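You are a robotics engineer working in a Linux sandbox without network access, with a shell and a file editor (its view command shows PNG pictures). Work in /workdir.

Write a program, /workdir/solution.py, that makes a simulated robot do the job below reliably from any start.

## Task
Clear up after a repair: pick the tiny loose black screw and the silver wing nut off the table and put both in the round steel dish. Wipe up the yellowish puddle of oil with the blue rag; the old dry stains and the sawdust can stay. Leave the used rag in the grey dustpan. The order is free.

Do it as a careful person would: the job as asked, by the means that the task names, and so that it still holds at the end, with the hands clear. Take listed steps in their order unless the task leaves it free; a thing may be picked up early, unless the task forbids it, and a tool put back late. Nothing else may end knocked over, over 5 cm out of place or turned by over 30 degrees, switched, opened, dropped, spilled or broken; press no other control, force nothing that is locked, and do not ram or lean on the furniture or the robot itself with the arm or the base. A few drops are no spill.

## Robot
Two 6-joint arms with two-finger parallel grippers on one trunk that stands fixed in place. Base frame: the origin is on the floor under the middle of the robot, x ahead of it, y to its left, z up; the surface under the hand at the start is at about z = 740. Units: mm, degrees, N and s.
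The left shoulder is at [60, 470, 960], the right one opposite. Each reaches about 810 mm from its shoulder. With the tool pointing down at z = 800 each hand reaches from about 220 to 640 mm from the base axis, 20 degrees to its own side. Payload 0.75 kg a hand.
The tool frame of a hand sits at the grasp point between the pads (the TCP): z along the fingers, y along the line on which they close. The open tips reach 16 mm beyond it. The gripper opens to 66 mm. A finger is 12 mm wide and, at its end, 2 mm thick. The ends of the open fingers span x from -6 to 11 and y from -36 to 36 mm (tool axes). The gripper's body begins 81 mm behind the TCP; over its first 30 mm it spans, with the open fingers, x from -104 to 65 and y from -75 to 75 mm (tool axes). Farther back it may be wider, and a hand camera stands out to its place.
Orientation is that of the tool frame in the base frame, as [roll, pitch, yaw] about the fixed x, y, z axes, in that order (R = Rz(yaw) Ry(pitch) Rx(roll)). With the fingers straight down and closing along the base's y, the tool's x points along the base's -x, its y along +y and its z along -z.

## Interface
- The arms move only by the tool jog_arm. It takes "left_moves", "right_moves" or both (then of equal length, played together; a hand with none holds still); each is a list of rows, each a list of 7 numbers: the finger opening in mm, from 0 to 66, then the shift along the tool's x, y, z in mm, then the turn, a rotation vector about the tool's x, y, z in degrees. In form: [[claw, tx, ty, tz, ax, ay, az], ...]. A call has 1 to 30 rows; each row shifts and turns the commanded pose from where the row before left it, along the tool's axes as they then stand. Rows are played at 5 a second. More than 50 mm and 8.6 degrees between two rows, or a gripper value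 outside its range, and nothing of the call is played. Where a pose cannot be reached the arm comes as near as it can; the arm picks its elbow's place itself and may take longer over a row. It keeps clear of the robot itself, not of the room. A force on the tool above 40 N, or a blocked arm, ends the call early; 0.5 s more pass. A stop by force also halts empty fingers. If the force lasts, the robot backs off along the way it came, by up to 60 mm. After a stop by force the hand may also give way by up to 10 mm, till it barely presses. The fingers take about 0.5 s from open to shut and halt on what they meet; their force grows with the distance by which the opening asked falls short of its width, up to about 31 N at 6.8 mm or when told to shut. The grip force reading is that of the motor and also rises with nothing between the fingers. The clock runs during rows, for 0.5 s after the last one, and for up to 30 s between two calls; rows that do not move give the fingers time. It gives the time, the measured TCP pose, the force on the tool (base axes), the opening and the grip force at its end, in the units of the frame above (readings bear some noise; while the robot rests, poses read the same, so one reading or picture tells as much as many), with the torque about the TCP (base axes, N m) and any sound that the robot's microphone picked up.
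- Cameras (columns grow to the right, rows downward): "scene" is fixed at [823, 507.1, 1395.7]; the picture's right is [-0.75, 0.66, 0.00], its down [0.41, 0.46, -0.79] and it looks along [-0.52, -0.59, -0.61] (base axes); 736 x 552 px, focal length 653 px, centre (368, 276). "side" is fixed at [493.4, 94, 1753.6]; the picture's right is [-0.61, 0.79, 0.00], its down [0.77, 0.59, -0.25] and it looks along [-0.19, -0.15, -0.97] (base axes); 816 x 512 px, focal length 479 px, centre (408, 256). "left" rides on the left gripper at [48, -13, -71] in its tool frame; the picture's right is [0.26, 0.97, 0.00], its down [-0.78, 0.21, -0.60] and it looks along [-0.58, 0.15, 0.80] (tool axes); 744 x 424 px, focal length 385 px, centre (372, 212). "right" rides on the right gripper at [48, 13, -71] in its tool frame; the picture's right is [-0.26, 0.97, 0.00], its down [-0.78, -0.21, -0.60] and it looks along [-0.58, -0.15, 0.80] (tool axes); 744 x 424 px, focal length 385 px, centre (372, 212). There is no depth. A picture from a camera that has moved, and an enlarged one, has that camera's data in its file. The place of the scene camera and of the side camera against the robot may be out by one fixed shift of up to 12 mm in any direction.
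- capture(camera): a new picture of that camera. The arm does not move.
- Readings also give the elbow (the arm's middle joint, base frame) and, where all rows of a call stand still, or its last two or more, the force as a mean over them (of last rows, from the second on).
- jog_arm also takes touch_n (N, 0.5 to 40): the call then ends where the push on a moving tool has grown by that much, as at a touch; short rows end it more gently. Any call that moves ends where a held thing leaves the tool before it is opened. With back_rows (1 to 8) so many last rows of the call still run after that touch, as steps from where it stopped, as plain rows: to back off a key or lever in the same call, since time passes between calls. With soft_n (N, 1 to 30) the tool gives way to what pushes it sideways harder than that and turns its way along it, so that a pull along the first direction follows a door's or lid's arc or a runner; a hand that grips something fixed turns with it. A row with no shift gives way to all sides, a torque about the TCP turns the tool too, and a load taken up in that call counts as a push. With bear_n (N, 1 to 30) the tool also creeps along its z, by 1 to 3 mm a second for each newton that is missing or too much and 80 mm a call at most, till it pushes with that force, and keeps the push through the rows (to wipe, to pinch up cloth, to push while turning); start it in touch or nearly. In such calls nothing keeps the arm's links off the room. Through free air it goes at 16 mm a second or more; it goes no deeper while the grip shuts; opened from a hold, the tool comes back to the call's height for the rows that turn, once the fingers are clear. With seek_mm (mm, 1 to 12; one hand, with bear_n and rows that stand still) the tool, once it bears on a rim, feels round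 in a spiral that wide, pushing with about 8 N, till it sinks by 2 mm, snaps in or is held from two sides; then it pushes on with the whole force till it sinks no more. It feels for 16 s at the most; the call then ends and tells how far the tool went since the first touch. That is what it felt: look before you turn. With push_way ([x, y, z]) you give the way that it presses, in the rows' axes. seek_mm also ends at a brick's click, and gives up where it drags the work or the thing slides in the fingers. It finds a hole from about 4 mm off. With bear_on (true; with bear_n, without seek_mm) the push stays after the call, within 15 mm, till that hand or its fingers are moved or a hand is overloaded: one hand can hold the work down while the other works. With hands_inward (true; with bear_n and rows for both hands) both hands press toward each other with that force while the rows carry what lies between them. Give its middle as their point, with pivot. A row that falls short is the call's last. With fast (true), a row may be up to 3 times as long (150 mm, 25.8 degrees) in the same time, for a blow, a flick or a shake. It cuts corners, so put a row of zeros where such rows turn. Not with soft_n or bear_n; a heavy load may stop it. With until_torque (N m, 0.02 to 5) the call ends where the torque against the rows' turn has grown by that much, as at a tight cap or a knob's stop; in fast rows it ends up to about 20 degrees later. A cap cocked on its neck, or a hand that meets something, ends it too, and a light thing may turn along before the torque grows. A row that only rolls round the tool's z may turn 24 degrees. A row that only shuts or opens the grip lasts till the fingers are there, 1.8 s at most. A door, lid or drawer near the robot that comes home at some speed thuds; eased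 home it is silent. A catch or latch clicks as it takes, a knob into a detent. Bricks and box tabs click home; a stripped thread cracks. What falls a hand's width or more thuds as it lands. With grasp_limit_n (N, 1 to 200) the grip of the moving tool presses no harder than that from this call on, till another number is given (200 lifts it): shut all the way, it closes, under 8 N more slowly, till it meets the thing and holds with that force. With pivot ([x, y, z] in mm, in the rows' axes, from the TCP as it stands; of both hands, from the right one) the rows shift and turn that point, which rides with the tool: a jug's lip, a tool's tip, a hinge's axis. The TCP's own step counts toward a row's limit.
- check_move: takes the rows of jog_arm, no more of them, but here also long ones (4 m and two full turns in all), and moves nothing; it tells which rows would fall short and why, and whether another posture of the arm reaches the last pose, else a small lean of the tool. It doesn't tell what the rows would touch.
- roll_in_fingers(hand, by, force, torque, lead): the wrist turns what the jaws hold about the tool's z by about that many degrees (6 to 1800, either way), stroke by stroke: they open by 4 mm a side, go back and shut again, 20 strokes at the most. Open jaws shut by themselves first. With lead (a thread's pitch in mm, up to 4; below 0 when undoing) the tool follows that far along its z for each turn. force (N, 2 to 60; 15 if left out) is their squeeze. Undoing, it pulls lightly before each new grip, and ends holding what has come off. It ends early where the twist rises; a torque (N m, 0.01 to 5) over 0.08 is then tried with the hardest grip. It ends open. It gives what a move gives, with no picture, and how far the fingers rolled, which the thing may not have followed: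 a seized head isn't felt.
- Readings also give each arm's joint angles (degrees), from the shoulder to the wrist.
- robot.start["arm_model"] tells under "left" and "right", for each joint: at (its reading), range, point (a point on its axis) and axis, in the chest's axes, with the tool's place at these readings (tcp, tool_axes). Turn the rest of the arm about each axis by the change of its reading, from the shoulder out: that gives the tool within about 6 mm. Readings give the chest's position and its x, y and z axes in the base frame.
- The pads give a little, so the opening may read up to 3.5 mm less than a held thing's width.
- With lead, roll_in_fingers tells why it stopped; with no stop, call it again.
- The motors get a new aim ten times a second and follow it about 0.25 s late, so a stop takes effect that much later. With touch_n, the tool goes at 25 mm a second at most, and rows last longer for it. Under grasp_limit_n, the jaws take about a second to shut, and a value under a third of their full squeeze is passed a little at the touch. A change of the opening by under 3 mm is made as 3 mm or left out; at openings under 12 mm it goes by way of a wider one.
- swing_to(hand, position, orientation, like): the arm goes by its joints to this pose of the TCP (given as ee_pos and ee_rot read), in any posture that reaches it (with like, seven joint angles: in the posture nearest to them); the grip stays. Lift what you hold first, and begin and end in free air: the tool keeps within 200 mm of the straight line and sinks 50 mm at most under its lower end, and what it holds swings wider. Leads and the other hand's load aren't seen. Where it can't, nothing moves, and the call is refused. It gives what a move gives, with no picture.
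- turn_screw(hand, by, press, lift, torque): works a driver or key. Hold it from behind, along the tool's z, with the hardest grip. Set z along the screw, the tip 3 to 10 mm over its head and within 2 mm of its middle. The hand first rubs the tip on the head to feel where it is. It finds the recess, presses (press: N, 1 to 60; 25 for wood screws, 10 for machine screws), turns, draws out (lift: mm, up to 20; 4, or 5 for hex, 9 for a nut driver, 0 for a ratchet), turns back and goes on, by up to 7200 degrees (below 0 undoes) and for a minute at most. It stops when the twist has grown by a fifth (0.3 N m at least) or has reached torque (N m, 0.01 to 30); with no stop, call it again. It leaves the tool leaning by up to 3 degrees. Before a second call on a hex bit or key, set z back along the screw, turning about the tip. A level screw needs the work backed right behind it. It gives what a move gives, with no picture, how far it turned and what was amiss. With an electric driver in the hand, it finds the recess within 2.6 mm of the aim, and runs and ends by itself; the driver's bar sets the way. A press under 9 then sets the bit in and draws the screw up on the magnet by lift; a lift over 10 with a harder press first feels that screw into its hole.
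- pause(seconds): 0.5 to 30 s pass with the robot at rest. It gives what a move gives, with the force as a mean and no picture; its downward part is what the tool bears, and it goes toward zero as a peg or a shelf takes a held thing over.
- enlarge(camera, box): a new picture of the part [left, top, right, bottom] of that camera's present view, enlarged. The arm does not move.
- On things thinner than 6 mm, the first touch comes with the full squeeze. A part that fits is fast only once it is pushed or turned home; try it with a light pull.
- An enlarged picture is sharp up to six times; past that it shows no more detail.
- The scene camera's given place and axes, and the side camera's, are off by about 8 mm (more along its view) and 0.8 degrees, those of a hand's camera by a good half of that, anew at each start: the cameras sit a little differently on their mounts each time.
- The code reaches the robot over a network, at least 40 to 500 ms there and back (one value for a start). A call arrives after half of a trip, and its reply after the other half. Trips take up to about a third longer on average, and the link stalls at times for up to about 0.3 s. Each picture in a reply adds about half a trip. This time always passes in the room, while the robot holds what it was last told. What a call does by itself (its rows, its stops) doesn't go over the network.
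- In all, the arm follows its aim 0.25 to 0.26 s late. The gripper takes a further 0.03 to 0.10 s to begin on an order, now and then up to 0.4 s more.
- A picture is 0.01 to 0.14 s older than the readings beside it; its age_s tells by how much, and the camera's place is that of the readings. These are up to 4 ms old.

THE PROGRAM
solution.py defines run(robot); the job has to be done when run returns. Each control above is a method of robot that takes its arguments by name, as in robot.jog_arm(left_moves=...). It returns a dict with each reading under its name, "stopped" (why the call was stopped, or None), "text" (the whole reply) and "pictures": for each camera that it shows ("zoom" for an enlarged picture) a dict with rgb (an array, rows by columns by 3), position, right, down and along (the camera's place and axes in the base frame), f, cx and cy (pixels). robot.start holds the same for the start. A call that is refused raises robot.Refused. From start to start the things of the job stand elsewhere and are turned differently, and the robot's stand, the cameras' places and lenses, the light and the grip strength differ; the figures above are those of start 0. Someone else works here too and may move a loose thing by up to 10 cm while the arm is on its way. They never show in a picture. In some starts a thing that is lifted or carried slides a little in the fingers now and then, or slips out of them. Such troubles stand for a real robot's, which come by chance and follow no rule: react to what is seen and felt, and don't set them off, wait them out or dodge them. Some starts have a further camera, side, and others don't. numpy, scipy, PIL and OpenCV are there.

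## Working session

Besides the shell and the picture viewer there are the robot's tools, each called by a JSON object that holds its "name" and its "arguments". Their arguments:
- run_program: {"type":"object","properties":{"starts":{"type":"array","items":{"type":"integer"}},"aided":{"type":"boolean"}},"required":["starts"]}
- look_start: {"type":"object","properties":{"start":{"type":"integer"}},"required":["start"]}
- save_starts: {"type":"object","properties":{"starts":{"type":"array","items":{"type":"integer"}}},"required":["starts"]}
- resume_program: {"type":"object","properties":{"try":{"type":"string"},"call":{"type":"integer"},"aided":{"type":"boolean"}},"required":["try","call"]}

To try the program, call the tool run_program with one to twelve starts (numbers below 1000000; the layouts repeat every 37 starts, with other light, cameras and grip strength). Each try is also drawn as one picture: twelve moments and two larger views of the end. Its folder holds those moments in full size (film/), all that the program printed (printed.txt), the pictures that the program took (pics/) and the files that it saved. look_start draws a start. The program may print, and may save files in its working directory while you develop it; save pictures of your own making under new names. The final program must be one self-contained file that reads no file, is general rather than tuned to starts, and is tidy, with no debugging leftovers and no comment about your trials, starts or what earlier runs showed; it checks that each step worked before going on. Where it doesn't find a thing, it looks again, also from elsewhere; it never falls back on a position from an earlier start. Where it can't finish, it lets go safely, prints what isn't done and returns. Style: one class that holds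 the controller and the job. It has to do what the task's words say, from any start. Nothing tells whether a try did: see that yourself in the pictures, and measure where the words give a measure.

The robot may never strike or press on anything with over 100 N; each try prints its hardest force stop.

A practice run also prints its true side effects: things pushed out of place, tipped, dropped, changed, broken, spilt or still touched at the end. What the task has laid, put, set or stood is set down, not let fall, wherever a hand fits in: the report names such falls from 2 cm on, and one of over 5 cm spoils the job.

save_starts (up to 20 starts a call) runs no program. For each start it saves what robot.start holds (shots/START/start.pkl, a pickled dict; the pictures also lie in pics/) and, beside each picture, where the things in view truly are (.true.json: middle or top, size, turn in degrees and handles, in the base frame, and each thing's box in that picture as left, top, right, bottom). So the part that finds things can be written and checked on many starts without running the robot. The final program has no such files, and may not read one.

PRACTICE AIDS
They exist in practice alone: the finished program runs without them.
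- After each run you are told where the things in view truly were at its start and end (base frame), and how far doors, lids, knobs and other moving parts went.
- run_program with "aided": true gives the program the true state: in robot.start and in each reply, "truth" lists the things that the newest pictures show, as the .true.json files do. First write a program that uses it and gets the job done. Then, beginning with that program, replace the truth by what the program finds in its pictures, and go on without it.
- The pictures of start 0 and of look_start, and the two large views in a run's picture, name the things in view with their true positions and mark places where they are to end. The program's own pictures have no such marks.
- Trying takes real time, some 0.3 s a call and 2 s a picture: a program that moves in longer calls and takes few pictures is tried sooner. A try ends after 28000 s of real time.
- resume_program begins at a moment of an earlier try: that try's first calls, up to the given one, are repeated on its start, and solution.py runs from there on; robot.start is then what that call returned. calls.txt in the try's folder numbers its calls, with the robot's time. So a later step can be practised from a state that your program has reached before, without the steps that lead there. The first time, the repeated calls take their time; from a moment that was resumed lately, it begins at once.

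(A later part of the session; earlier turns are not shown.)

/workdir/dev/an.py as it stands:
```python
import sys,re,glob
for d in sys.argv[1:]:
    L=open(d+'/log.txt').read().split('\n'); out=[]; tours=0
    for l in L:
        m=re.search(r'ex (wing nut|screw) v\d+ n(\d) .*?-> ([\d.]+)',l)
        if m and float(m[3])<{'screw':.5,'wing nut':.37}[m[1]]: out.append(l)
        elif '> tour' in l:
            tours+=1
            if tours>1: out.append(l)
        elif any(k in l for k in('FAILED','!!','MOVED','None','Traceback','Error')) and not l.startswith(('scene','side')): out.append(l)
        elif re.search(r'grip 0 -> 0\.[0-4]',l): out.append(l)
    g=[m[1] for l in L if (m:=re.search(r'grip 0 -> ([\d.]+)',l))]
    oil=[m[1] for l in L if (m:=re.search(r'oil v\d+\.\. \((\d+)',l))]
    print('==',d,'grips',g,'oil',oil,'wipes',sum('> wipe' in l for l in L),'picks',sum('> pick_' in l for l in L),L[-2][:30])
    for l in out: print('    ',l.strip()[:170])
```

{"name": "run_program", "arguments": {"starts": [289622,719637,660957,159238,449652,733334,575865,759756], "aided": true}}

```text
start 289622: the program ran to its end; ended at 371 s after 332 calls; force stops 0; side effects: none; picture: runs/020_start289622/film.png
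truly, at the start (base frame, mm): hex socket screw middle [418.0, -169.0, 748.0], turned 120.0 degrees; steel parts dish middle [527.0, 18.0, 761.0], turned -5.0 degrees; wing nut middle [529.0, -108.0, 750.0], turned -59.0 degrees; shop rag middle [647.0, 237.0, 751.0], its own corners [[675.0, 264.0, 741.0], [747.0, 204.0, 741.0], [656.0, 128.0, 765.0], [530.0, 280.0, 741.0]], 54% lying open; dustpan top [329.0, 361.0, 745.0], turned -88.0 degrees; dustpan middle [328.0, 399.0, 772.0], turned -88.0 degrees; lid middle [600.0, 470.0, 899.0], turned -90.0 degrees; paint tin middle [600.0, 470.0, 818.0], turned -90.0 degrees
truly, at the end (base frame, mm): hex socket screw middle [554.0, 8.0, 758.0], turned -61.0 degrees; steel parts dish middle [529.0, 17.0, 761.0], turned -5.0 degrees; wing nut middle [531.0, 52.0, 764.0], turned 47.0 degrees; shop rag middle [341.0, 355.0, 757.0], its own corners [[339.0, 398.0, 745.0], [406.0, 367.0, 746.0], [307.0, 332.0, 746.0], [283.0, 329.0, 746.0]], 22% lying open; dustpan top [329.0, 361.0, 745.0], turned -88.0 degrees; lid middle [600.0, 470.0, 899.0], turned -90.0 degrees; dustpan middle [328.0, 399.0, 772.0], turned -88.0 degrees; paint tin middle [600.0, 470.0, 818.0], turned -90.0 degrees
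truly, parts that move: multimeter dial turns from -60 (shut) to 60 (open) degrees: -60 at the start, -60 to -60 on the way, -60 at the end; degreaser bottle trigger turns from 0 (shut) to 20 (open) degrees: -0 at the start, -0 to -0 on the way, -0 at the end
Done.

start 719637: the program ran to its end; ended at 311 s after 267 calls; force stops 0; side effects: none; picture: runs/020_start719637/film.png
truly, at the start (base frame, mm): hex socket screw middle [246.0, -254.0, 748.0], turned -72.0 degrees; steel parts dish middle [595.0, -63.0, 761.0], turned -176.0 degrees; wing nut middle [453.0, -176.0, 750.0], turned 91.0 degrees; shop rag middle [647.0, 187.0, 751.0], its own corners [[675.0, 214.0, 741.0], [747.0, 154.0, 741.0], [656.0, 78.0, 765.0], [529.0, 230.0, 741.0]], 54% lying open; dustpan top [380.0, 290.0, 745.0], turned 90.0 degrees; dustpan middle [380.0, 252.0, 772.0], turned 90.0 degrees; lid middle [600.0, 420.0, 899.0], turned -90.0 degrees
truly, at the end (base frame, mm): hex socket screw middle [605.0, -77.0, 758.0], turned -67.0 degrees; steel parts dish middle [595.0, -63.0, 761.0], turned -177.0 degrees; wing nut middle [586.0, -37.0, 764.0], turned 33.0 degrees; shop rag middle [372.0, 291.0, 756.0], its own corners [[350.0, 290.0, 745.0], [421.0, 285.0, 746.0], [356.0, 247.0, 744.0], [314.0, 336.0, 747.0]], 19% lying open; dustpan top [380.0, 290.0, 745.0], turned 90.0 degrees; lid middle [600.0, 420.0, 899.0], turned -90.0 degrees; dustpan middle [380.0, 252.0, 772.0], turned 90.0 degrees; paint tin middle [600.0, 420.0, 818.0], turned -90.0 degrees
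truly, parts that move: multimeter dial turns from -60 (shut) to 60 (open) degrees: -60 at the start, -60 to -60 on the way, -60 at the end; degreaser bottle trigger turns from 0 (shut) to 20 (open) degrees: -0 at the start, -0 to -0 on the way, -0 at the end
Done.

start 660957: the program ran to its end; ended at 375 s after 237 calls; force stops 0; side effects: none; picture: runs/020_start660957/film.png
truly, at the start (base frame, mm): steel parts dish middle [602.0, -89.0, 761.0], turned 0.0 degrees; wing nut middle [374.0, -179.0, 750.0], turned -56.0 degrees; shop rag middle [597.0, 137.0, 751.0], its own corners [[625.0, 164.0, 741.0], [697.0, 104.0, 741.0], [606.0, 29.0, 765.0], [479.0, 180.0, 741.0]], 54% lying open; dustpan top [316.0, 353.0, 745.0], turned 78.0 degrees; multimeter dial middle [636.0, -390.0, 779.0], turned to -60.0 degrees (shut -60.0, open 60.0); multimeter middle [650.0, -390.0, 757.0], turned -90.0 degrees; nine-volt battery middle [650.0, -250.0, 764.0], turned -76.0 degrees; dustpan middle [308.0, 316.0, 772.0], turned 78.0 degrees; lid middle [550.0, 370.0, 899.0], turned -90.0 degrees; 10 A cartridge fuse middle [780.0, -480.0, 745.0], turned -68.0 degrees; nine-volt battery middle [660.0, -200.0, 764.0], turned -111.0 degrees; paint tin middle [550.0, 370.0, 818.0], turned -90.0 degrees; 16 A cartridge fuse middle [840.0, -470.0, 745.0], turned -99.0 degrees; old nail middle [759.0, -216.0, 774.0], turned -95.0 degrees
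truly, at the end (base frame, mm): hex socket screw middle [646.0, -84.0, 758.0], turned -50.0 degrees; steel parts dish middle [602.0, -89.0, 761.0], turned 0.0 degrees; wing nut middle [596.0, -63.0, 764.0], turned -112.0 degrees; shop rag middle [301.0, 356.0, 756.0], its own corners [[264.0, 351.0, 744.0], [374.0, 379.0, 746.0], [281.0, 308.0, 747.0], [273.0, 406.0, 745.0]], 20% lying open; dustpan top [316.0, 353.0, 745.0], turned 78.0 degrees; lid middle [550.0, 370.0, 899.0], turned -90.0 degrees; dustpan middle [308.0, 316.0, 772.0], turned 78.0 degrees; paint tin middle [550.0, 370.0, 818.0], turned -90.0 degrees
truly, parts that move: multimeter dial turns from -60 (shut) to 60 (open) degrees: -60 at the start, -60 to -60 on the way, -60 at the end; degreaser bottle trigger turns from 0 (shut) to 20 (open) degrees: -0 at the start, -0 to -0 on the way, -0 at the end
Done.

start 159238: the program ran to its end; ended at 299 s after 296 calls; force stops 0; side effects: none; picture: runs/020_start159238/film.png
truly, at the start (base frame, mm): hex socket screw middle [370.0, -259.0, 748.0], turned -24.0 degrees; steel parts dish middle [490.0, 24.0, 761.0], turned 89.0 degrees; wing nut middle [331.0, -119.0, 750.0], turned 38.0 degrees; shop rag middle [597.0, 237.0, 751.0], its own corners [[625.0, 264.0, 741.0], [697.0, 204.0, 741.0], [606.0, 129.0, 765.0], [479.0, 280.0, 741.0]], 54% lying open; dustpan top [330.0, 340.0, 745.0], turned 90.0 degrees; dustpan middle [330.0, 302.0, 772.0], turned 90.0 degrees; nine-volt battery middle [650.0, -150.0, 764.0], turned -76.0 degrees; lid middle [550.0, 470.0, 899.0], turned -90.0 degrees; multimeter dial middle [636.0, -290.0, 779.0], turned to -60.0 degrees (shut -60.0, open 60.0); nine-volt battery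 middle [660.0, -100.0, 764.0], turned -111.0 degrees
truly, at the end (base frame, mm): hex socket screw middle [484.0, 34.0, 758.0], turned -29.0 degrees; steel parts dish middle [490.0, 24.0, 761.0], turned 89.0 degrees; wing nut middle [524.0, 28.0, 764.0], turned 48.0 degrees; shop rag middle [334.0, 336.0, 758.0], its own corners [[333.0, 381.0, 745.0], [383.0, 323.0, 745.0], [308.0, 307.0, 744.0], [256.0, 314.0, 745.0]], 23% lying open; dustpan top [330.0, 340.0, 745.0], turned 90.0 degrees; lid middle [550.0, 470.0, 899.0], turned -90.0 degrees; dustpan middle [330.0, 302.0, 772.0], turned 90.0 degrees; paint tin middle [550.0, 470.0, 818.0], turned -90.0 degrees
truly, parts that move: multimeter dial turns from -60 (shut) to 60 (open) degrees: -60 at the start, -60 to -60 on the way, -60 at the end; degreaser bottle trigger turns from 0 (shut) to 20 (open) degrees: -0 at the start, -0 to -0 on the way, -0 at the end
Done.

start 449652: the program ran to its end; ended at 395 s after 392 calls; force stops 0; side effects: none; picture: runs/020_start449652/film.png
truly, at the start (base frame, mm): hex socket screw middle [297.0, -245.0, 748.0], turned 48.0 degrees; steel parts dish middle [612.0, 31.0, 761.0], turned 106.0 degrees; wing nut middle [381.0, -96.0, 750.0], turned 43.0 degrees; shop rag middle [647.0, 237.0, 751.0], its own corners [[675.0, 264.0, 741.0], [747.0, 204.0, 741.0], [656.0, 129.0, 765.0], [529.0, 280.0, 741.0]], 54% lying open; dustpan top [380.0, 340.0, 745.0], turned 90.0 degrees; dustpan middle [380.0, 302.0, 772.0], turned 90.0 degrees; lid middle [600.0, 470.0, 899.0], turned -90.0 degrees; paint tin middle [600.0, 470.0, 818.0], turned -90.0 degrees; nine-volt battery middle [700.0, -150.0, 764.0], turned -76.0 degrees; nine-volt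 battery middle [710.0, -100.0, 764.0], turned -111.0 degrees
truly, at the end (base frame, mm): hex socket screw middle [630.0, 48.0, 758.0], turned 70.0 degrees; steel parts dish middle [612.0, 30.0, 761.0], turned 106.0 degrees; wing nut middle [606.0, 11.0, 765.0], turned 149.0 degrees; shop rag middle [381.0, 340.0, 755.0], its own corners [[342.0, 349.0, 745.0], [454.0, 386.0, 746.0], [345.0, 274.0, 746.0], [304.0, 364.0, 746.0]], 27% lying open; dustpan top [380.0, 340.0, 745.0], turned 90.0 degrees; lid middle [600.0, 470.0, 899.0], turned -90.0 degrees; dustpan middle [380.0, 302.0, 772.0], turned 90.0 degrees; paint tin middle [600.0, 470.0, 818.0], turned -90.0 degrees
truly, parts that move: multimeter dial turns from -60 (shut) to 60 (open) degrees: -60 at the start, -60 to -60 on the way, -60 at the end; degreaser bottle trigger turns from 0 (shut) to 20 (open) degrees: -0 at the start, -0 to -0 on the way, -0 at the end
Done.

start 733334: the program ran to its end; ended at 352 s after 321 calls; force stops 0; side effects: none; picture: runs/020_start733334/film.png
truly, at the start (base frame, mm): hex socket screw middle [457.0, -223.0, 748.0], turned -174.0 degrees; steel parts dish middle [583.0, -68.0, 761.0], turned 80.0 degrees; wing nut middle [432.0, -83.0, 750.0], turned 137.0 degrees; shop rag middle [647.0, 237.0, 751.0], its own corners [[675.0, 264.0, 741.0], [747.0, 204.0, 741.0], [656.0, 128.0, 765.0], [530.0, 280.0, 741.0]], 54% lying open; dustpan top [344.0, 342.0, 745.0], turned -104.0 degrees; dustpan middle [353.0, 379.0, 772.0], turned -104.0 degrees; lid middle [600.0, 470.0, 899.0], turned -90.0 degrees
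truly, at the end (base frame, mm): hex socket screw middle [573.0, -51.0, 758.0], turned 155.0 degrees; steel parts dish middle [583.0, -68.0, 761.0], turned 80.0 degrees; wing nut middle [624.0, -61.0, 764.0], turned 53.0 degrees; shop rag middle [354.0, 352.0, 757.0], its own corners [[324.0, 367.0, 744.0], [432.0, 366.0, 746.0], [356.0, 290.0, 745.0], [294.0, 352.0, 745.0]], 23% lying open; dustpan top [344.0, 342.0, 745.0], turned -104.0 degrees; lid middle [600.0, 470.0, 899.0], turned -90.0 degrees; dustpan middle [353.0, 379.0, 772.0], turned -104.0 degrees; paint tin middle [600.0, 470.0, 818.0], turned -90.0 degrees
truly, parts that move: multimeter dial turns from -60 (shut) to 60 (open) degrees: -60 at the start, -60 to -60 on the way, -60 at the end; degreaser bottle trigger turns from 0 (shut) to 20 (open) degrees: -0 at the start, -0 to -0 on the way, -0 at the end
Done.

start 575865: the program ran to its end; ended at 851 s after 717 calls; force stops 0; side effects: none; picture: runs/020_start575865/film.png
truly, at the start (base frame, mm): hex socket screw middle [335.0, -289.0, 748.0], turned 53.0 degrees; steel parts dish middle [544.0, -35.0, 761.0], turned 95.0 degrees; wing nut middle [403.0, -157.0, 750.0], turned 5.0 degrees; shop rag middle [597.0, 187.0, 751.0], its own corners [[625.0, 214.0, 741.0], [697.0, 154.0, 741.0], [606.0, 79.0, 765.0], [479.0, 230.0, 741.0]], 54% lying open; dustpan top [330.0, 290.0, 745.0], turned 90.0 degrees; dustpan middle [330.0, 252.0, 772.0], turned 90.0 degrees; lid middle [550.0, 420.0, 899.0], turned -90.0 degrees; paint tin middle [550.0, 420.0, 818.0], turned -90.0 degrees; nine-volt battery middle [650.0, -200.0, 764.0], turned -76.0 degrees; nine-volt battery middle [660.0, -150.0, 764.0],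 turned -111.0 degrees
truly, at the end (base frame, mm): hex socket screw middle [335.0, -289.0, 748.0], turned 53.0 degrees; steel parts dish middle [544.0, -35.0, 761.0], turned 96.0 degrees; wing nut middle [582.0, -31.0, 764.0], turned 41.0 degrees; shop rag middle [336.0, 306.0, 756.0], its own corners [[289.0, 311.0, 747.0], [350.0, 309.0, 748.0], [296.0, 248.0, 752.0], [301.0, 373.0, 746.0]], 22% lying open; dustpan top [330.0, 290.0, 745.0], turned 90.0 degrees; lid middle [550.0, 420.0, 899.0], turned -90.0 degrees; dustpan middle [330.0, 252.0, 772.0], turned 90.0 degrees; paint tin middle [550.0, 420.0, 818.0], turned -90.0 degrees
truly, parts that move: multimeter dial turns from -60 (shut) to 60 (open) degrees: -60 at the start, -60 to -60 on the way, -60 at the end; degreaser bottle trigger turns from 0 (shut) to 20 (open) degrees: -0 at the start, -0 to -0 on the way, -0 at the end
Not done: the screw is not in the dish.

start 759756: the program ran to its end; ended at 330 s after 286 calls; force stops 0; side effects: none; picture: runs/020_start759756/film.png
truly, at the start (base frame, mm): hex socket screw middle [437.0, -126.0, 748.0], turned 103.0 degrees; steel parts dish middle [581.0, -39.0, 761.0], turned -173.0 degrees; wing nut middle [462.0, -60.0, 750.0], turned -160.0 degrees; shop rag middle [647.0, 237.0, 751.0], its own corners [[675.0, 264.0, 741.0], [747.0, 204.0, 741.0], [656.0, 129.0, 765.0], [529.0, 280.0, 741.0]], 54% lying open; dustpan top [370.0, 414.0, 745.0], turned -91.0 degrees; dustpan middle [371.0, 452.0, 772.0], turned -91.0 degrees; lid middle [600.0, 470.0, 899.0], turned -90.0 degrees; paint tin middle [600.0, 470.0, 818.0], turned -90.0 degrees; nine-volt battery middle [700.0, -150.0, 764.0], turned -76.0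 degrees; nine-volt battery middle [710.0, -100.0, 764.0], turned -111.0 degrees
truly, at the end (base frame, mm): hex socket screw middle [573.0, -15.0, 758.0], turned -37.0 degrees; steel parts dish middle [581.0, -39.0, 761.0], turned -173.0 degrees; wing nut middle [598.0, -56.0, 764.0], turned -132.0 degrees; shop rag middle [364.0, 418.0, 755.0], its own corners [[330.0, 465.0, 747.0], [434.0, 424.0, 746.0], [326.0, 341.0, 748.0], [317.0, 456.0, 744.0]], 25% lying open; dustpan top [370.0, 414.0, 745.0], turned -91.0 degrees; dustpan middle [371.0, 452.0, 772.0], turned -91.0 degrees; lid middle [600.0, 470.0, 899.0], turned -90.0 degrees; paint tin middle [600.0, 470.0, 818.0], turned -90.0 degrees
truly, parts that move: multimeter dial turns from -60 (shut) to 60 (open) degrees: -60 at the start, -60 to -60 on the way, -60 at the end; degreaser bottle trigger turns from 0 (shut) to 20 (open) degrees: -0 at the start, -0 to -0 on the way, -0 at the end
Done.
```

```bash
cd /workdir; python dev/an.py runs/020_start* | cut -c1-200 | awk '/^==/{n=0} n++<7'; head -36 runs/020_start575865/log.txt | cut -c1-190
```

```text
== runs/020_start159238 grips ['11.5', '5.3', '2.5'] oil ['933', '0', '0'] wipes 1 picks 3 cpu 52 mem 445
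     ex screw v62 n1 [478.  40. 754.] -> 0.37 r2 yaw 265 d [ 7. -5.] err [0. 1.]
== runs/020_start289622 grips ['1.8', '7.3', '2.6'] oil ['933', '0', '0'] wipes 1 picks 4 cpu 52 mem 457
     ex wing nut v28 n1 [ 532. -110.  740.] -> 0.34 r0 yaw 150 d [-7.  2.] err [-5.  1.]
     ex wing nut v44 n1 [515.  36. 754.] -> 0.27 r0 yaw 39 d [ 8. 12.] err [-9. -4.]
     ex screw v59 n1 [ 420. -171.  740.] -> 0.01 r0 yaw 0 d [1. 7.] err [-54. -40.]
     !! doubt screw [ 420. -171.  740.] [ 474. -125.  744.]
     ex screw v64 n4 [ 420. -171.  740.] -> 0.02 r2 yaw 300 d [-14.   2.] err [-68. -44.]
== runs/020_start449652 grips ['11.8', '11.8', '5.5', '7.4', '3.0'] oil ['895', '0', '0'] wipes 1 picks 5 cpu 60 mem 453
     ex wing nut v59 n1 [605.   9. 754.] -> 0.27 r1 yaw 21 d [ 3. -4.] err [ 2. -6.]
     ex screw v101 n1 [635.  47. 754.] -> 0.34 r2 yaw 155 d [-7.  1.] err [-2.  0.]
     ex wing nut v181 n4 [608.   5. 754.] -> 0.29 r1 yaw 12 d [6. 0.] err [ 8. -6.]
== runs/020_start575865 grips ['11.6', '2.6'] oil ['938', '0', '0'] wipes 1 picks 3 cpu 68 mem 428
     ex screw v16 n3 [ 342. -291.  740.] -> 0.46 r0 yaw 0 d [-2.  0.] err [ 5. -2.]
     ex screw v19 n2 [ 660. -155.  740.] -> 0.27 r2 yaw 205 d [ 7. -8.] err [332. 126.]
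     ex screw v21 n2 [ 666. -141.  740.] -> 0.22 r2 yaw 35 d [7. 6.] err [339. 154.]
     ex screw v23 n3 [ 653. -192.  740.] -> 0.20 r2 yaw 185 d [-1.  8.] err [317. 105.]
     87.0 > tour []
     ex screw v35 n3 [ 342. -291.  740.] -> 0.46 r0 yaw 0 d [-1.  1.] err [ 6. -2.]
== runs/020_start660957 grips ['11.5', '7.0', '2.1'] oil ['967', '0', '0'] wipes 1 picks 4 cpu 42 mem 397
     ex screw v34 n1 [ 266. -297.  740.] -> 0.02 r0 yaw 0 d [10.  7.] err [13.  6.]
     !! doubt screw [ 266. -297.  740.] [ 262. -297.  748.]
     ex screw v38 n3 [ 266. -297.  740.] -> 0.02 r2 yaw 240 d [-2. 18.] err [ 39. 107.]
     ex screw v47 n1 [ 227. -383.  740.] -> 0.41 r2 yaw 290 d [-2. -6.] err [ 1. -2.]
     ex screw v52 n1 [641. -94. 754.] -> 0.42 r0 yaw 0 d [4. 4.] err [-2. -6.]
== runs/020_start719637 grips ['11.7', '6.5', '2.9'] oil ['963', '0', '0'] wipes 1 picks 3 cpu 43 mem 411
     ex screw v16 n3 [619.  88. 740.] -> 0.22 r2 yaw 320 d [-7.  0.] err [365. 343.]
     ex screw v19 n3 [ 707. -159.  740.] -> 0.22 r2 yaw 240 d [-1. -2.] err [461.  93.]
     ex screw v22 n3 [677. 152. 740.] -> 0.26 r2 yaw 120 d [-1.  6.] err [430. 411.]
     ex screw v25 n3 [635. 120. 740.] -> 0.20 r2 yaw 240 d [7. 7.] err [396. 380.]
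     86.9 > tour []
     ex screw v60 n1 [614. -81. 754.] -> 0.45 r2 yaw 180 d [-5.  2.] err [ 4. -2.]
== runs/020_start733334 grips ['10.8', '7.2', '2.8'] oil ['989', '0', '0'] wipes 1 picks 4 cpu 51 mem 463
     ex screw v58 n1 [ 460. -224.  740.] -> 0.10 r0 yaw 0 d [-11.   7.] err [-27. -46.]
     !! doubt screw [ 460. -224.  740.] [ 476. -170.  744.]
     ex screw v63 n4 [ 460. -224.  740.] -> 0.02 r1 yaw 0 d [ 14. -25.] err [ -2. -78.]
     ex screw v91 n1 [575. -47. 754.] -> 0.40 r2 yaw 65 d [1. 3.] err [3. 7.]
== runs/020_start759756 grips ['11.7', '7.2', '3.3'] oil ['944', '0', '0'] wipes 1 picks 4 cpu 49 mem 444
     ex screw v49 n1 [ 438. -126.  740.] -> 0.01 r0 yaw 0 d [-2. -9.] err [45. 53.]
     !! doubt screw [ 438. -126.  740.] [ 392. -188.  744.]
     ex screw v54 n4 [ 438. -126.  740.] -> 0.02 r2 yaw 225 d [22. 22.] err [68. 83.]
  0.8 > park ['left']
  5.0 > park ['right']
  8.9 > tour []
 21.9 > park ['left']
 39.0 > park ['right']
cal
left [ 0.87  0.5   0.62 -3.   -2.45  1.63 -0.36  2.26  6.01  0.13 -0.27 -0.01] [-0.83  1.28 -5.95] [173. 165. 161.]
right [ 0.11  0.17 -0.48  0.7  -0.92  5.33 -0.84 -5.98  2.81 -0.46  0.48  0.04] [-13.85  -4.32  12.95] [173. 173. 171.]
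scene [  0.91   0.58   0.23 -13.67   6.44  -9.95] None [192. 193. 185.]
   fit dish v0.. n13 -> [553. -35. 740.] yaw 0 rest 0 score 0.54 next [0.32, 0.21, 0.22] | err [9. 0.]
   fit dustpan v0.. n13 -> [336. 294. 740.] yaw 90 rest 0 score 0.38 next [0.2, 0.2, 0.14] | err [6. 4.]
   fit wing nut v0.. n13 -> [ 409. -158.  740.] yaw 6 rest 0 score 0.48 next [0.33, 0.29, 0.22] | err [ 6. -1.]
   ex wing nut v13 n3 [ 409. -158.  740.] -> 0.44 r0 yaw 12 d [ 1. -1.] err [ 7. -2.]
   fit screw v0.. n13 -> [ 342. -291.  740.] yaw 0 rest 0 score 0.51 next [0.28, 0.28, 0.28] | err [ 7. -2.]
   ex screw v16 n3 [ 342. -291.  740.] -> 0.46 r0 yaw 0 d [-2.  0.] err [ 5. -2.]
   ex screw v19 n2 [ 660. -155.  740.] -> 0.27 r2 yaw 205 d [ 7. -8.] err [332. 126.]
   ex screw v21 n2 [ 666. -141.  740.] -> 0.22 r2 yaw 35 d [7. 6.] err [339. 154.]
   ex screw v23 n3 [ 653. -192.  740.] -> 0.20 r2 yaw 185 d [-1.  8.] err [317. 105.]
   rag v0.. (array([587., 185., 750.]), 24597, 0.0) [597. 187. 751.]
   oil v0.. (938, array([325., -52., 740.]))
 87.0 > tour []
100.2 > park ['left']
114.0 > park ['right']
   fit screw v26.. n9 -> [ 342. -291.  740.] yaw 0 rest 0 score 0.51 next [0.34, 0.28, 0.26] | err [ 7. -2.]
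   ex screw v35 n3 [ 342. -291.  740.] -> 0.46 r0 yaw 0 d [-1.  1.] err [ 6. -2.]
   ex screw v38 n2 [ 618. -346.  740.] -> 0.16 r2 yaw 165 d [ 11. -10.] err [294. -67.]
   ex screw v40 n3 [ 618. -320.  740.] -> 0.17 r2 yaw 215 d [10. -8.] err [293. -38.]
   ex screw v43 n2 [ 612. -346.  740.] -> 0.15 r2 yaw 130 d [10. -3.] err [287. -60.]
130.6 > pick_part ['wing nut']
137.9 right -> [ 410. -159.  818.] err [-0.4 -0.  -0.1] lean 0 F [3.2, 2.3, 5.2] gap 29.9 
140.4 right -> [ 410. -159.  788.] err [-0.3  0.2 -1.9] lean 0 F [3.9, 1.8, 4.3] gap 29.9 
   ex wing nut v49 n1 [ 410. -159.  740.] -> 0.11 r0 yaw 39 d [-3. 11.] err [ 77. -26.]
   !! doubt wing nut [ 410. -159.  740.] [ 330. -122.  750.]
140.4 > set_down ['right', 'wing nut']
140.4 > park ['right']
150.9 > find ['wing nut']
```

```bash
cd /workdir && wc -l dev/core.py && sed -n 1,330p dev/core.py
```

```text
1176 dev/core.py
"""Clear up after a repair: screw and wing nut into the dish, oil wiped up, rag into the dustpan."""
from contextlib import contextmanager, suppress
from types import SimpleNamespace

import cv2
import numpy as np
from scipy import ndimage
from scipy.optimize import least_squares
from scipy.spatial.transform import Rotation

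HANDS = ('left', 'right')
PARTS = ('wing nut', 'screw')
VESSELS = ('dish', 'dustpan')
THINGS = (*VESSELS, *PARTS, 'rag')
JOINTS = [0, 1, 3, 4, 5, 6]
UP = np.array([0.0, 0.0, 1.0])

# Robot, in mm and degrees.
TIP = 16.0
WRIST = 200.0
REACH, EASY_REACH = 584.0, 555.0
OPEN = 66.0
PLANK_FRONT, PLANK_TOP = 176.0, 838.0
# Hand stations: distance from the shoulder, its bearing toward the middle, height, lean and its bearing.
PARK = (250, 0, 1080, 0, 0)
SURVEY = ((230, 20, 1080, -8, 20), (250, 45, 1100, -15, 45), (400, 58, 970, -5, 58), (500, 42, 960, 8, 42),
          (430, 55, 1000, 20, 10), (250, 0, 1080, 24, 58))
SEARCH = ((300, 0, 1050, -20, 0), (300, 60, 1000, -20, 60), (490, 62, 960, -15, 62), (430, 25, 1000, 10, 25))

# Bench, in mm.
TABLE = 740.0
BENCH = (170.0, -480.0, 790.0, 560.0)
FREE_TABLE = (280.0, -400.0, 521.0, 161.0)
DISH_FLOOR, DISH_RIM = TABLE + 14, TABLE + 42
CRUISE = TABLE + 215
# For each thing that is carried: the hand's height on the way, its stops on the way down, the opening that lets go.
CARRY = {'wing nut': DISH_RIM + 30, 'screw': DISH_RIM + 30, 'rag': TABLE + 260}
STAGES = {'wing nut': (10,), 'screw': (10,), 'rag': (110, 50, 10)}
RELEASE = {'wing nut': 24, 'screw': 20, 'rag': 50}


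# Geometry

def turn(vector):
    return cv2.Rodrigues(np.radians(np.asarray(vector, float)))[0]


def turn_between(a, b):
    return Rotation.from_matrix(a.T @ b).as_rotvec(degrees=True)


def apart(a, b):
    return np.linalg.norm((a - b)[..., :2], axis=-1)


def at_height(point, z):
    return np.array([point[0], point[1], z], float)


def square(centre, half):
    return centre[0] - half, centre[1] - half, centre[0] + half, centre[1] + half


def lattice(centre, span, count):
    axes = [c + np.linspace(-span, span, count) for c in centre]
    return np.stack(np.meshgrid(*axes, indexing='ij'), -1).reshape(-1, len(axes))


def plane_grid(box, step, z):
    x, y = np.meshgrid(np.arange(box[0], box[2], step), np.arange(box[1], box[3], step), indexing='ij')
    return np.dstack([x, y, np.full(x.shape, float(z))])


def ring(radius, z):
    angles = np.radians(np.arange(0, 360, 15))
    return np.c_[radius * np.cos(angles), radius * np.sin(angles), np.full(len(angles), z)]


def finger_points(gap, lengths):
    """Corners of both fingers at these distances behind their tips (tool frame)."""
    return np.array([[x * (5 + 0.21 * back), side * (gap / 2 + thick * (1.5 + 0.41 * back)), TIP - back]
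                     for back in lengths for side in (-1, 1) for x in (-1, 1) for thick in (0, 1)])


def hand_points(hand, gap):
    """Points on the fingers, their rail, the camera and the housing (tool frame)."""
    side = 1 if hand == 'right' else -1
    return np.vstack([finger_points(gap, range(0, 80, 11)),
                      [[x, y, -81] for x in (-25, 0, 25) for y in np.linspace(-75, 75, 11)],
                      [[x, side * y, z] for x, z in ((40, -76), (57, -64), (66, -82)) for y in (1, 14, 27)],
                      [[x, y, -81] for x in (-45, -65, -85, -104) for y in (-24, 0, 24)]])


def finger_edges(gap):
    """Points on the outline of the fingers as a hand camera sees it, each with a step to the outside."""
    inner = gap / 2 + 0.3
    edges = (([5.05, inner + 1.46, TIP], [9.7, inner + 10.5, -6], [0.7, 0.7, 0]),
             ([5.05, inner, TIP], [-5.05, inner, TIP], [0, -1, 0]),
             ([-5.05, inner, TIP], [-7.5, inner, -6], [-0.7, -0.7, 0]))
    points = np.vstack([np.linspace(a, b, 10)[1:-1] for a, b, _ in edges])
    outward = np.repeat([out for _, _, out in edges], 8, axis=0)
    return np.vstack([points, points * [1, -1, 1]]), np.vstack([outward, outward * [1, -1, 1]])


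# Shapes of the rigid things: convex pieces for each way of lying. Fingers close along a part's y.

def lying(pieces, tip_over, middle):
    rotation = turn(tip_over)
    pieces = [(piece - middle * UP) @ rotation.T for piece in pieces]
    return [piece - min(p[:, 2].min() for p in pieces) * UP for piece in pieces]


def make_shapes():
    screw = [np.r_[ring(4.25, 10), ring(4.25, 15)], np.r_[ring(2.5, 0), ring(2.5, 10)]]
    blade = (ring(1, 0)[:, [0, 2, 1]] * [8.7, 0, 3.5]) @ turn([0, -46, 0]).T + [11.9, 0, 11.4]
    wing = np.r_[blade + [0, 1.2, 0], blade - [0, 1.2, 0]]
    nut = [np.r_[ring(8.1, 0), ring(5.7, 7.7)], wing, wing * [-1, 1, 1]]
    dish = [ring(74, 41), np.r_[ring(74, 41), ring(62, 7)]]
    dustpan = [np.array(piece, float) for piece in (
        [(88, -120, 2), (133, -121, 0), (133, 121, 0), (88, 120, 2)],
        [(-85, -122, 51), (-85, 122, 51), (-85, 122, 0), (-85, -122, 0)],
        [(-85, -122, 51), (-10, -122, 42), (133, -122, 3), (-85, -122, 0)],
        [(-85, 122, 51), (-10, 122, 42), (133, 122, 3), (-85, 122, 0)],
        [(-85, -12, 38), (-206, -12, 52), (-206, 12, 52), (-85, 12, 38)])]

    def shape(size, step, dark, yaw_step, sure, *rests):
        lies = [[SimpleNamespace(pieces=pieces, yaw=yaw, round=not turns) for yaw in range(0, max(turns, 1), yaw_step)]
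                for pieces, turns in rests]
        return SimpleNamespace(size=size, step=step, dark=dark, yaw_step=yaw_step, sure=sure, lies=lies)

    return {
        'screw': shape(16, 1.2, 2, 20, 0.48, (screw, 0), (lying(screw, [180, 0, 0], 11), 0),
                       (lying(screw, [0, 80, 0], 11), 360)),
        'wing nut': shape(30, 1.2, 0, 12, 0.34, (nut + [ring(5.7, 7.7), ring(3.85, 7.7)], 180),
                          (lying(nut, [108, 0, 0], 4), 360)),
        'dish': shape(110, 3.5, 0, 1, 0.33, (dish, 0)),
        'dustpan': shape(240, 8.0, 1, 6, 0.3, (dustpan, 360)),
    }


SHAPES = make_shapes()
LENIENCE = 0.8


# Pictures

def project(view, points):
    d = (points - view.position) @ view.axes.T
    return np.where(d[..., 2:] > 10, view.f * d[..., :2] / np.maximum(d[..., 2:], 10) + view.centre, -1e4)


def on_plane(view, pixels, z):
    d = view.axes[2] + (pixels - view.centre) / view.f @ view.axes[:2]
    return view.position + d * (z - view.position[2]) / d[..., 2:]


def sample(image, pixels, outside=0.0):
    return cv2.remap(image, (pixels - 0.5).astype(np.float32), None, cv2.INTER_LINEAR, borderValue=(outside,) * 4)


def blur(image, sigma):
    return cv2.GaussianBlur(image, (0, 0), sigma)


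def grain(view, grid):
    """The fine speckle of the bare table seen from above, and where it is bare."""
    shade = sample(view.shade, project(view, grid))
    smooth = blur(shade, 1.0)
    fine = smooth - blur(shade, 3.5)
    busy = (blur(np.abs(fine), 2) > 0.022) | (smooth < np.log(60))
    bare = cv2.dilate(busy.astype(np.uint8), np.ones((5, 5))) == 0
    return np.clip(fine, -0.03, 0.03) * bare, bare


def match_grain(first, second, reach, half=20):
    """Pairs of grid cells that show the same patch of table, or None."""
    (a, bare_a), (b, bare_b) = first, second
    b = cv2.copyMakeBorder(b, reach, reach, reach, reach, cv2.BORDER_CONSTANT)
    pairs = []
    for i in range(half, a.shape[0] - half, half):
        for j in range(half, a.shape[1] - half, half):
            patch = np.s_[i - half:i + half, j - half:j + half]
            if bare_a[patch].mean() < 0.6 or bare_b[patch].mean() < 0.3:
                continue
            window = b[i - half:i + half + 2 * reach, j - half:j + half + 2 * reach]
            fit = cv2.matchTemplate(window, a[patch], cv2.TM_CCORR)
            u, v = np.unravel_index(fit.argmax(), fit.shape)
            if 0 < min(u, v) and max(u, v) < 2 * reach:
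                du, dv = (0.5 * (low - high) / (low - 2 * top + high - 1e-12)
                          for low, top, high in (fit[u - 1:u + 2, v], fit[u, v - 1:v + 2]))
                pairs.append([i, j, i + u + du - reach, j + v + dv - reach])
    if len(pairs) < 8:
        return None
    pairs = np.array(pairs, float) - 0.5
    warp, good = cv2.estimateAffine2D(pairs[:, :2].copy(), pairs[:, 2:].copy(), ransacReprojThreshold=2.0)
    if warp is None or good.sum() < 8 or np.abs(warp[:, :2] - np.eye(2)).max() > 0.2:
        return None
    return pairs[good.ravel() > 0].reshape(-1, 2, 2)


def edge_field(view, grid):
    """Edges seen from above as vectors no longer than 1: strong ones with their sense, all with doubled angle."""
    dx, dy = np.gradient(blur(sample(view.shade, project(view, grid), np.nan), 1.2))
    slope = np.nan_to_num(dx + 1j * dy)
    strength = np.abs(slope) + 1e-9
    sensed, doubled = slope / (strength + 0.12), slope ** 2 / strength / (strength + 0.025)
    return np.dstack([sensed.real, sensed.imag, doubled.real, doubled.imag]).astype(np.float32)


def outline(pieces, dark, eye, count=72):
    """Points on the pieces' outlines as cast from the eye on z = 0, their magnification, and the edges due there.

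    The first dark pieces are black, so their edges have a sense and do not show where they overlap.
    """
    starts, ends = [], []
    for piece in pieces:
        scale = eye[2] / (eye[2] - piece[:, 2:])
        cast = np.c_[eye[:2] + (piece[:, :2] - eye[:2]) * scale, scale]
        hull = cv2.convexHull(cast[:, :2].astype(np.float32), returnPoints=False).ravel()
        starts.append(cast[hull])
        ends.append(cast[np.append(hull[1:], hull[0])])
    firsts = np.cumsum([0] + [len(corners) for corners in starts])
    starts = np.vstack(starts)
    sides = np.vstack(ends) - starts
    lengths = np.hypot(sides[:, 0], sides[:, 1]) + 1e-9
    normals = np.c_[sides[:, 1], -sides[:, 0]] / lengths[:, None]
    black = np.arange(len(sides)) < firsts[dark]
    shares = lengths * np.where(black, 2.5, 1)
    run = np.cumsum(shares)
    along = (np.arange(count) + 0.5) * run[-1] / count
    i = np.searchsorted(run, along)
    points = starts[i] + sides[i] * (1 - (run[i] - along) / shares[i])[:, None]
    outside = np.maximum.reduceat(points[:, :2] @ normals.T - (starts[:, :2] * normals).sum(1), firsts[:-1], axis=1)
    shown = ~(black[i] & (outside[:, :dark] < -0.2).any(1))
    x, y = normals[i].T
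    edges = np.c_[x, y, x * x - y * y, 2 * x * y] * np.where(black[i, None], [1, 1, 0, 0], [0, 0, 1, 1])
    return points[shown, :2], points[shown, 2:], edges[shown]


def best_fit(shape, views, centre, span, step, lies):
    """The place around centre, and the lie, at which the shape's outline meets most edges.

    Its merit counts all views; its score is that of the two best, as the others may not show it.
    """
    cell = step * 0.75
    grid = plane_grid(square(centre, span * 1.2 + shape.size), cell, centre[2])
    shifts = lattice((0, 0), span, 2 * int(round(span / step)) + 1).astype(np.float32)
    scores = np.zeros((len(views), len(lies), len(shifts)), np.float32)
    for view, table in zip(views, scores):
        field = edge_field(view, grid)
        for row, lie in zip(table, lies if field.any() else ()):
            spin = turn([0, 0, lie.yaw])
            points, scale, edges = outline([piece @ spin.T for piece in lie.pieces], shape.dark, view.position - centre)
            cells = (((points + centre[:2] - grid[0, 0, :2]) / cell + 0.5).astype(np.float32)[:, ::-1]
                     + shifts[:, None, ::-1] * (scale / cell).astype(np.float32))
            row[:] = sample(field, cells).reshape(len(shifts), -1) @ edges.ravel().astype(np.float32) / len(points)
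    total = (np.maximum(scores, 0) ** 2).sum(0)
    i, j = np.unravel_index(total.argmax(), total.shape)
    return SimpleNamespace(**vars(lies[i]), position=centre + np.append(shifts[j], 0), merit=total[i, j],
                           axis=None if lies[i].round else turn([0, 0, lies[i].yaw])[:, 0],
                           score=np.sort(scores[:, i, j])[-2:].mean())


def refine(shape, views, fit, *finenesses):
    for fineness in finenesses:
        offsets = [0] if fit.round else np.arange(-3, 4) * shape.yaw_step / (2 * fineness)
        lies = [SimpleNamespace(pieces=fit.pieces, yaw=fit.yaw + offset, round=fit.round) for offset in offsets]
        fit = best_fit(shape, views, fit.position, 3 * shape.step / fineness, shape.step / fineness, lies)
    return fit


def ranked(fits):
    return sorted(fits, key=lambda fit: -fit.merit)


def fit_shape(name, views, seeds, span):
    """The best few matches of a rigid thing within span of the seeds."""
    shape = SHAPES[name]
    fits = ranked(best_fit(shape, views, seed, span, shape.step, sum(shape.lies, [])) for seed in seeds)
    return ranked(refine(shape, views, fit, *((2, 4) if name == 'dustpan' else (2,))) for fit in fits[:4])


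def examine(name, views, place, span, like=None):
    """The best match of a part near a place, lying like an earlier match if one is given.

    Each enlarged view judges it in fine detail, with a little play for the view's own error.
    """
    shape, fits = SHAPES[name], []
    for lies in shape.lies:
        if like is None or like.pieces is lies[0].pieces:
            fit = refine(shape, views, best_fit(shape, views, place, span, shape.step, lies), 2)
            scores = np.sort([max(refine(shape, [view], fit, 2, 4).score, 0) for view in views])
            fit.merit, fit.score = np.sum(scores ** 2), scores[-2:].mean()
            fits.append(fit)
    return ranked(fits)[0]


def specks(views, grid, black):
    """How much each grid cell looks like a small thing: a dark spot, or a knot of edges running in all directions."""
    total = np.zeros(grid.shape[:2])
    for view in views:
        field = edge_field(view, grid)
        if black:
            smooth = blur(field, 2)
            total += np.clip(np.gradient(smooth[..., 0], axis=0) + np.gradient(smooth[..., 1], axis=1), 0, 1) ** 2
        else:
            field = field[..., 2:]
            total += (blur(np.linalg.norm(field, axis=2), 4) - np.linalg.norm(blur(field, 4), axis=2)) ** 2
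    return total * (total == ndimage.maximum_filter(total, 13))


def colour_maps(views, grid):
    """How blue and how oil-yellow each grid cell is, averaged over the views that show it, and whether any does."""
    blue, oil, lit, clear = np.zeros((4, *grid.shape[:2]))
    for view in views:
        steep = (view.position[2] - grid[..., 2]) ** 4 / np.sum((view.position - grid) ** 2, axis=2) ** 2
        rgb = sample(blur(view.rgb, 1.0), project(view, grid))
        red, green, cold = np.moveaxis(np.log(rgb + 3) - view.white, 2, 0)
        bluish = cold - red > 0.35
        shown = (green > -1.1) | (bluish & (green > -2.2))
        table = cv2.erode((shown & ~bluish).astype(np.uint8), np.ones((3, 3))) > 0
        lit += steep * shown
        clear += table
        blue += steep * (shown & bluish & (cold > green + 0.15))
        oil += table * (red - green > -0.15) * np.clip(green - cold - 1.5 * np.maximum(red - green, 0), 0, 0.4)
    return blue / np.maximum(lit, 0.02), oil / np.maximum(clear, 1), clear > 0


def largest(mask):
    labels, count = ndimage.label(ndimage.binary_opening(mask))
```

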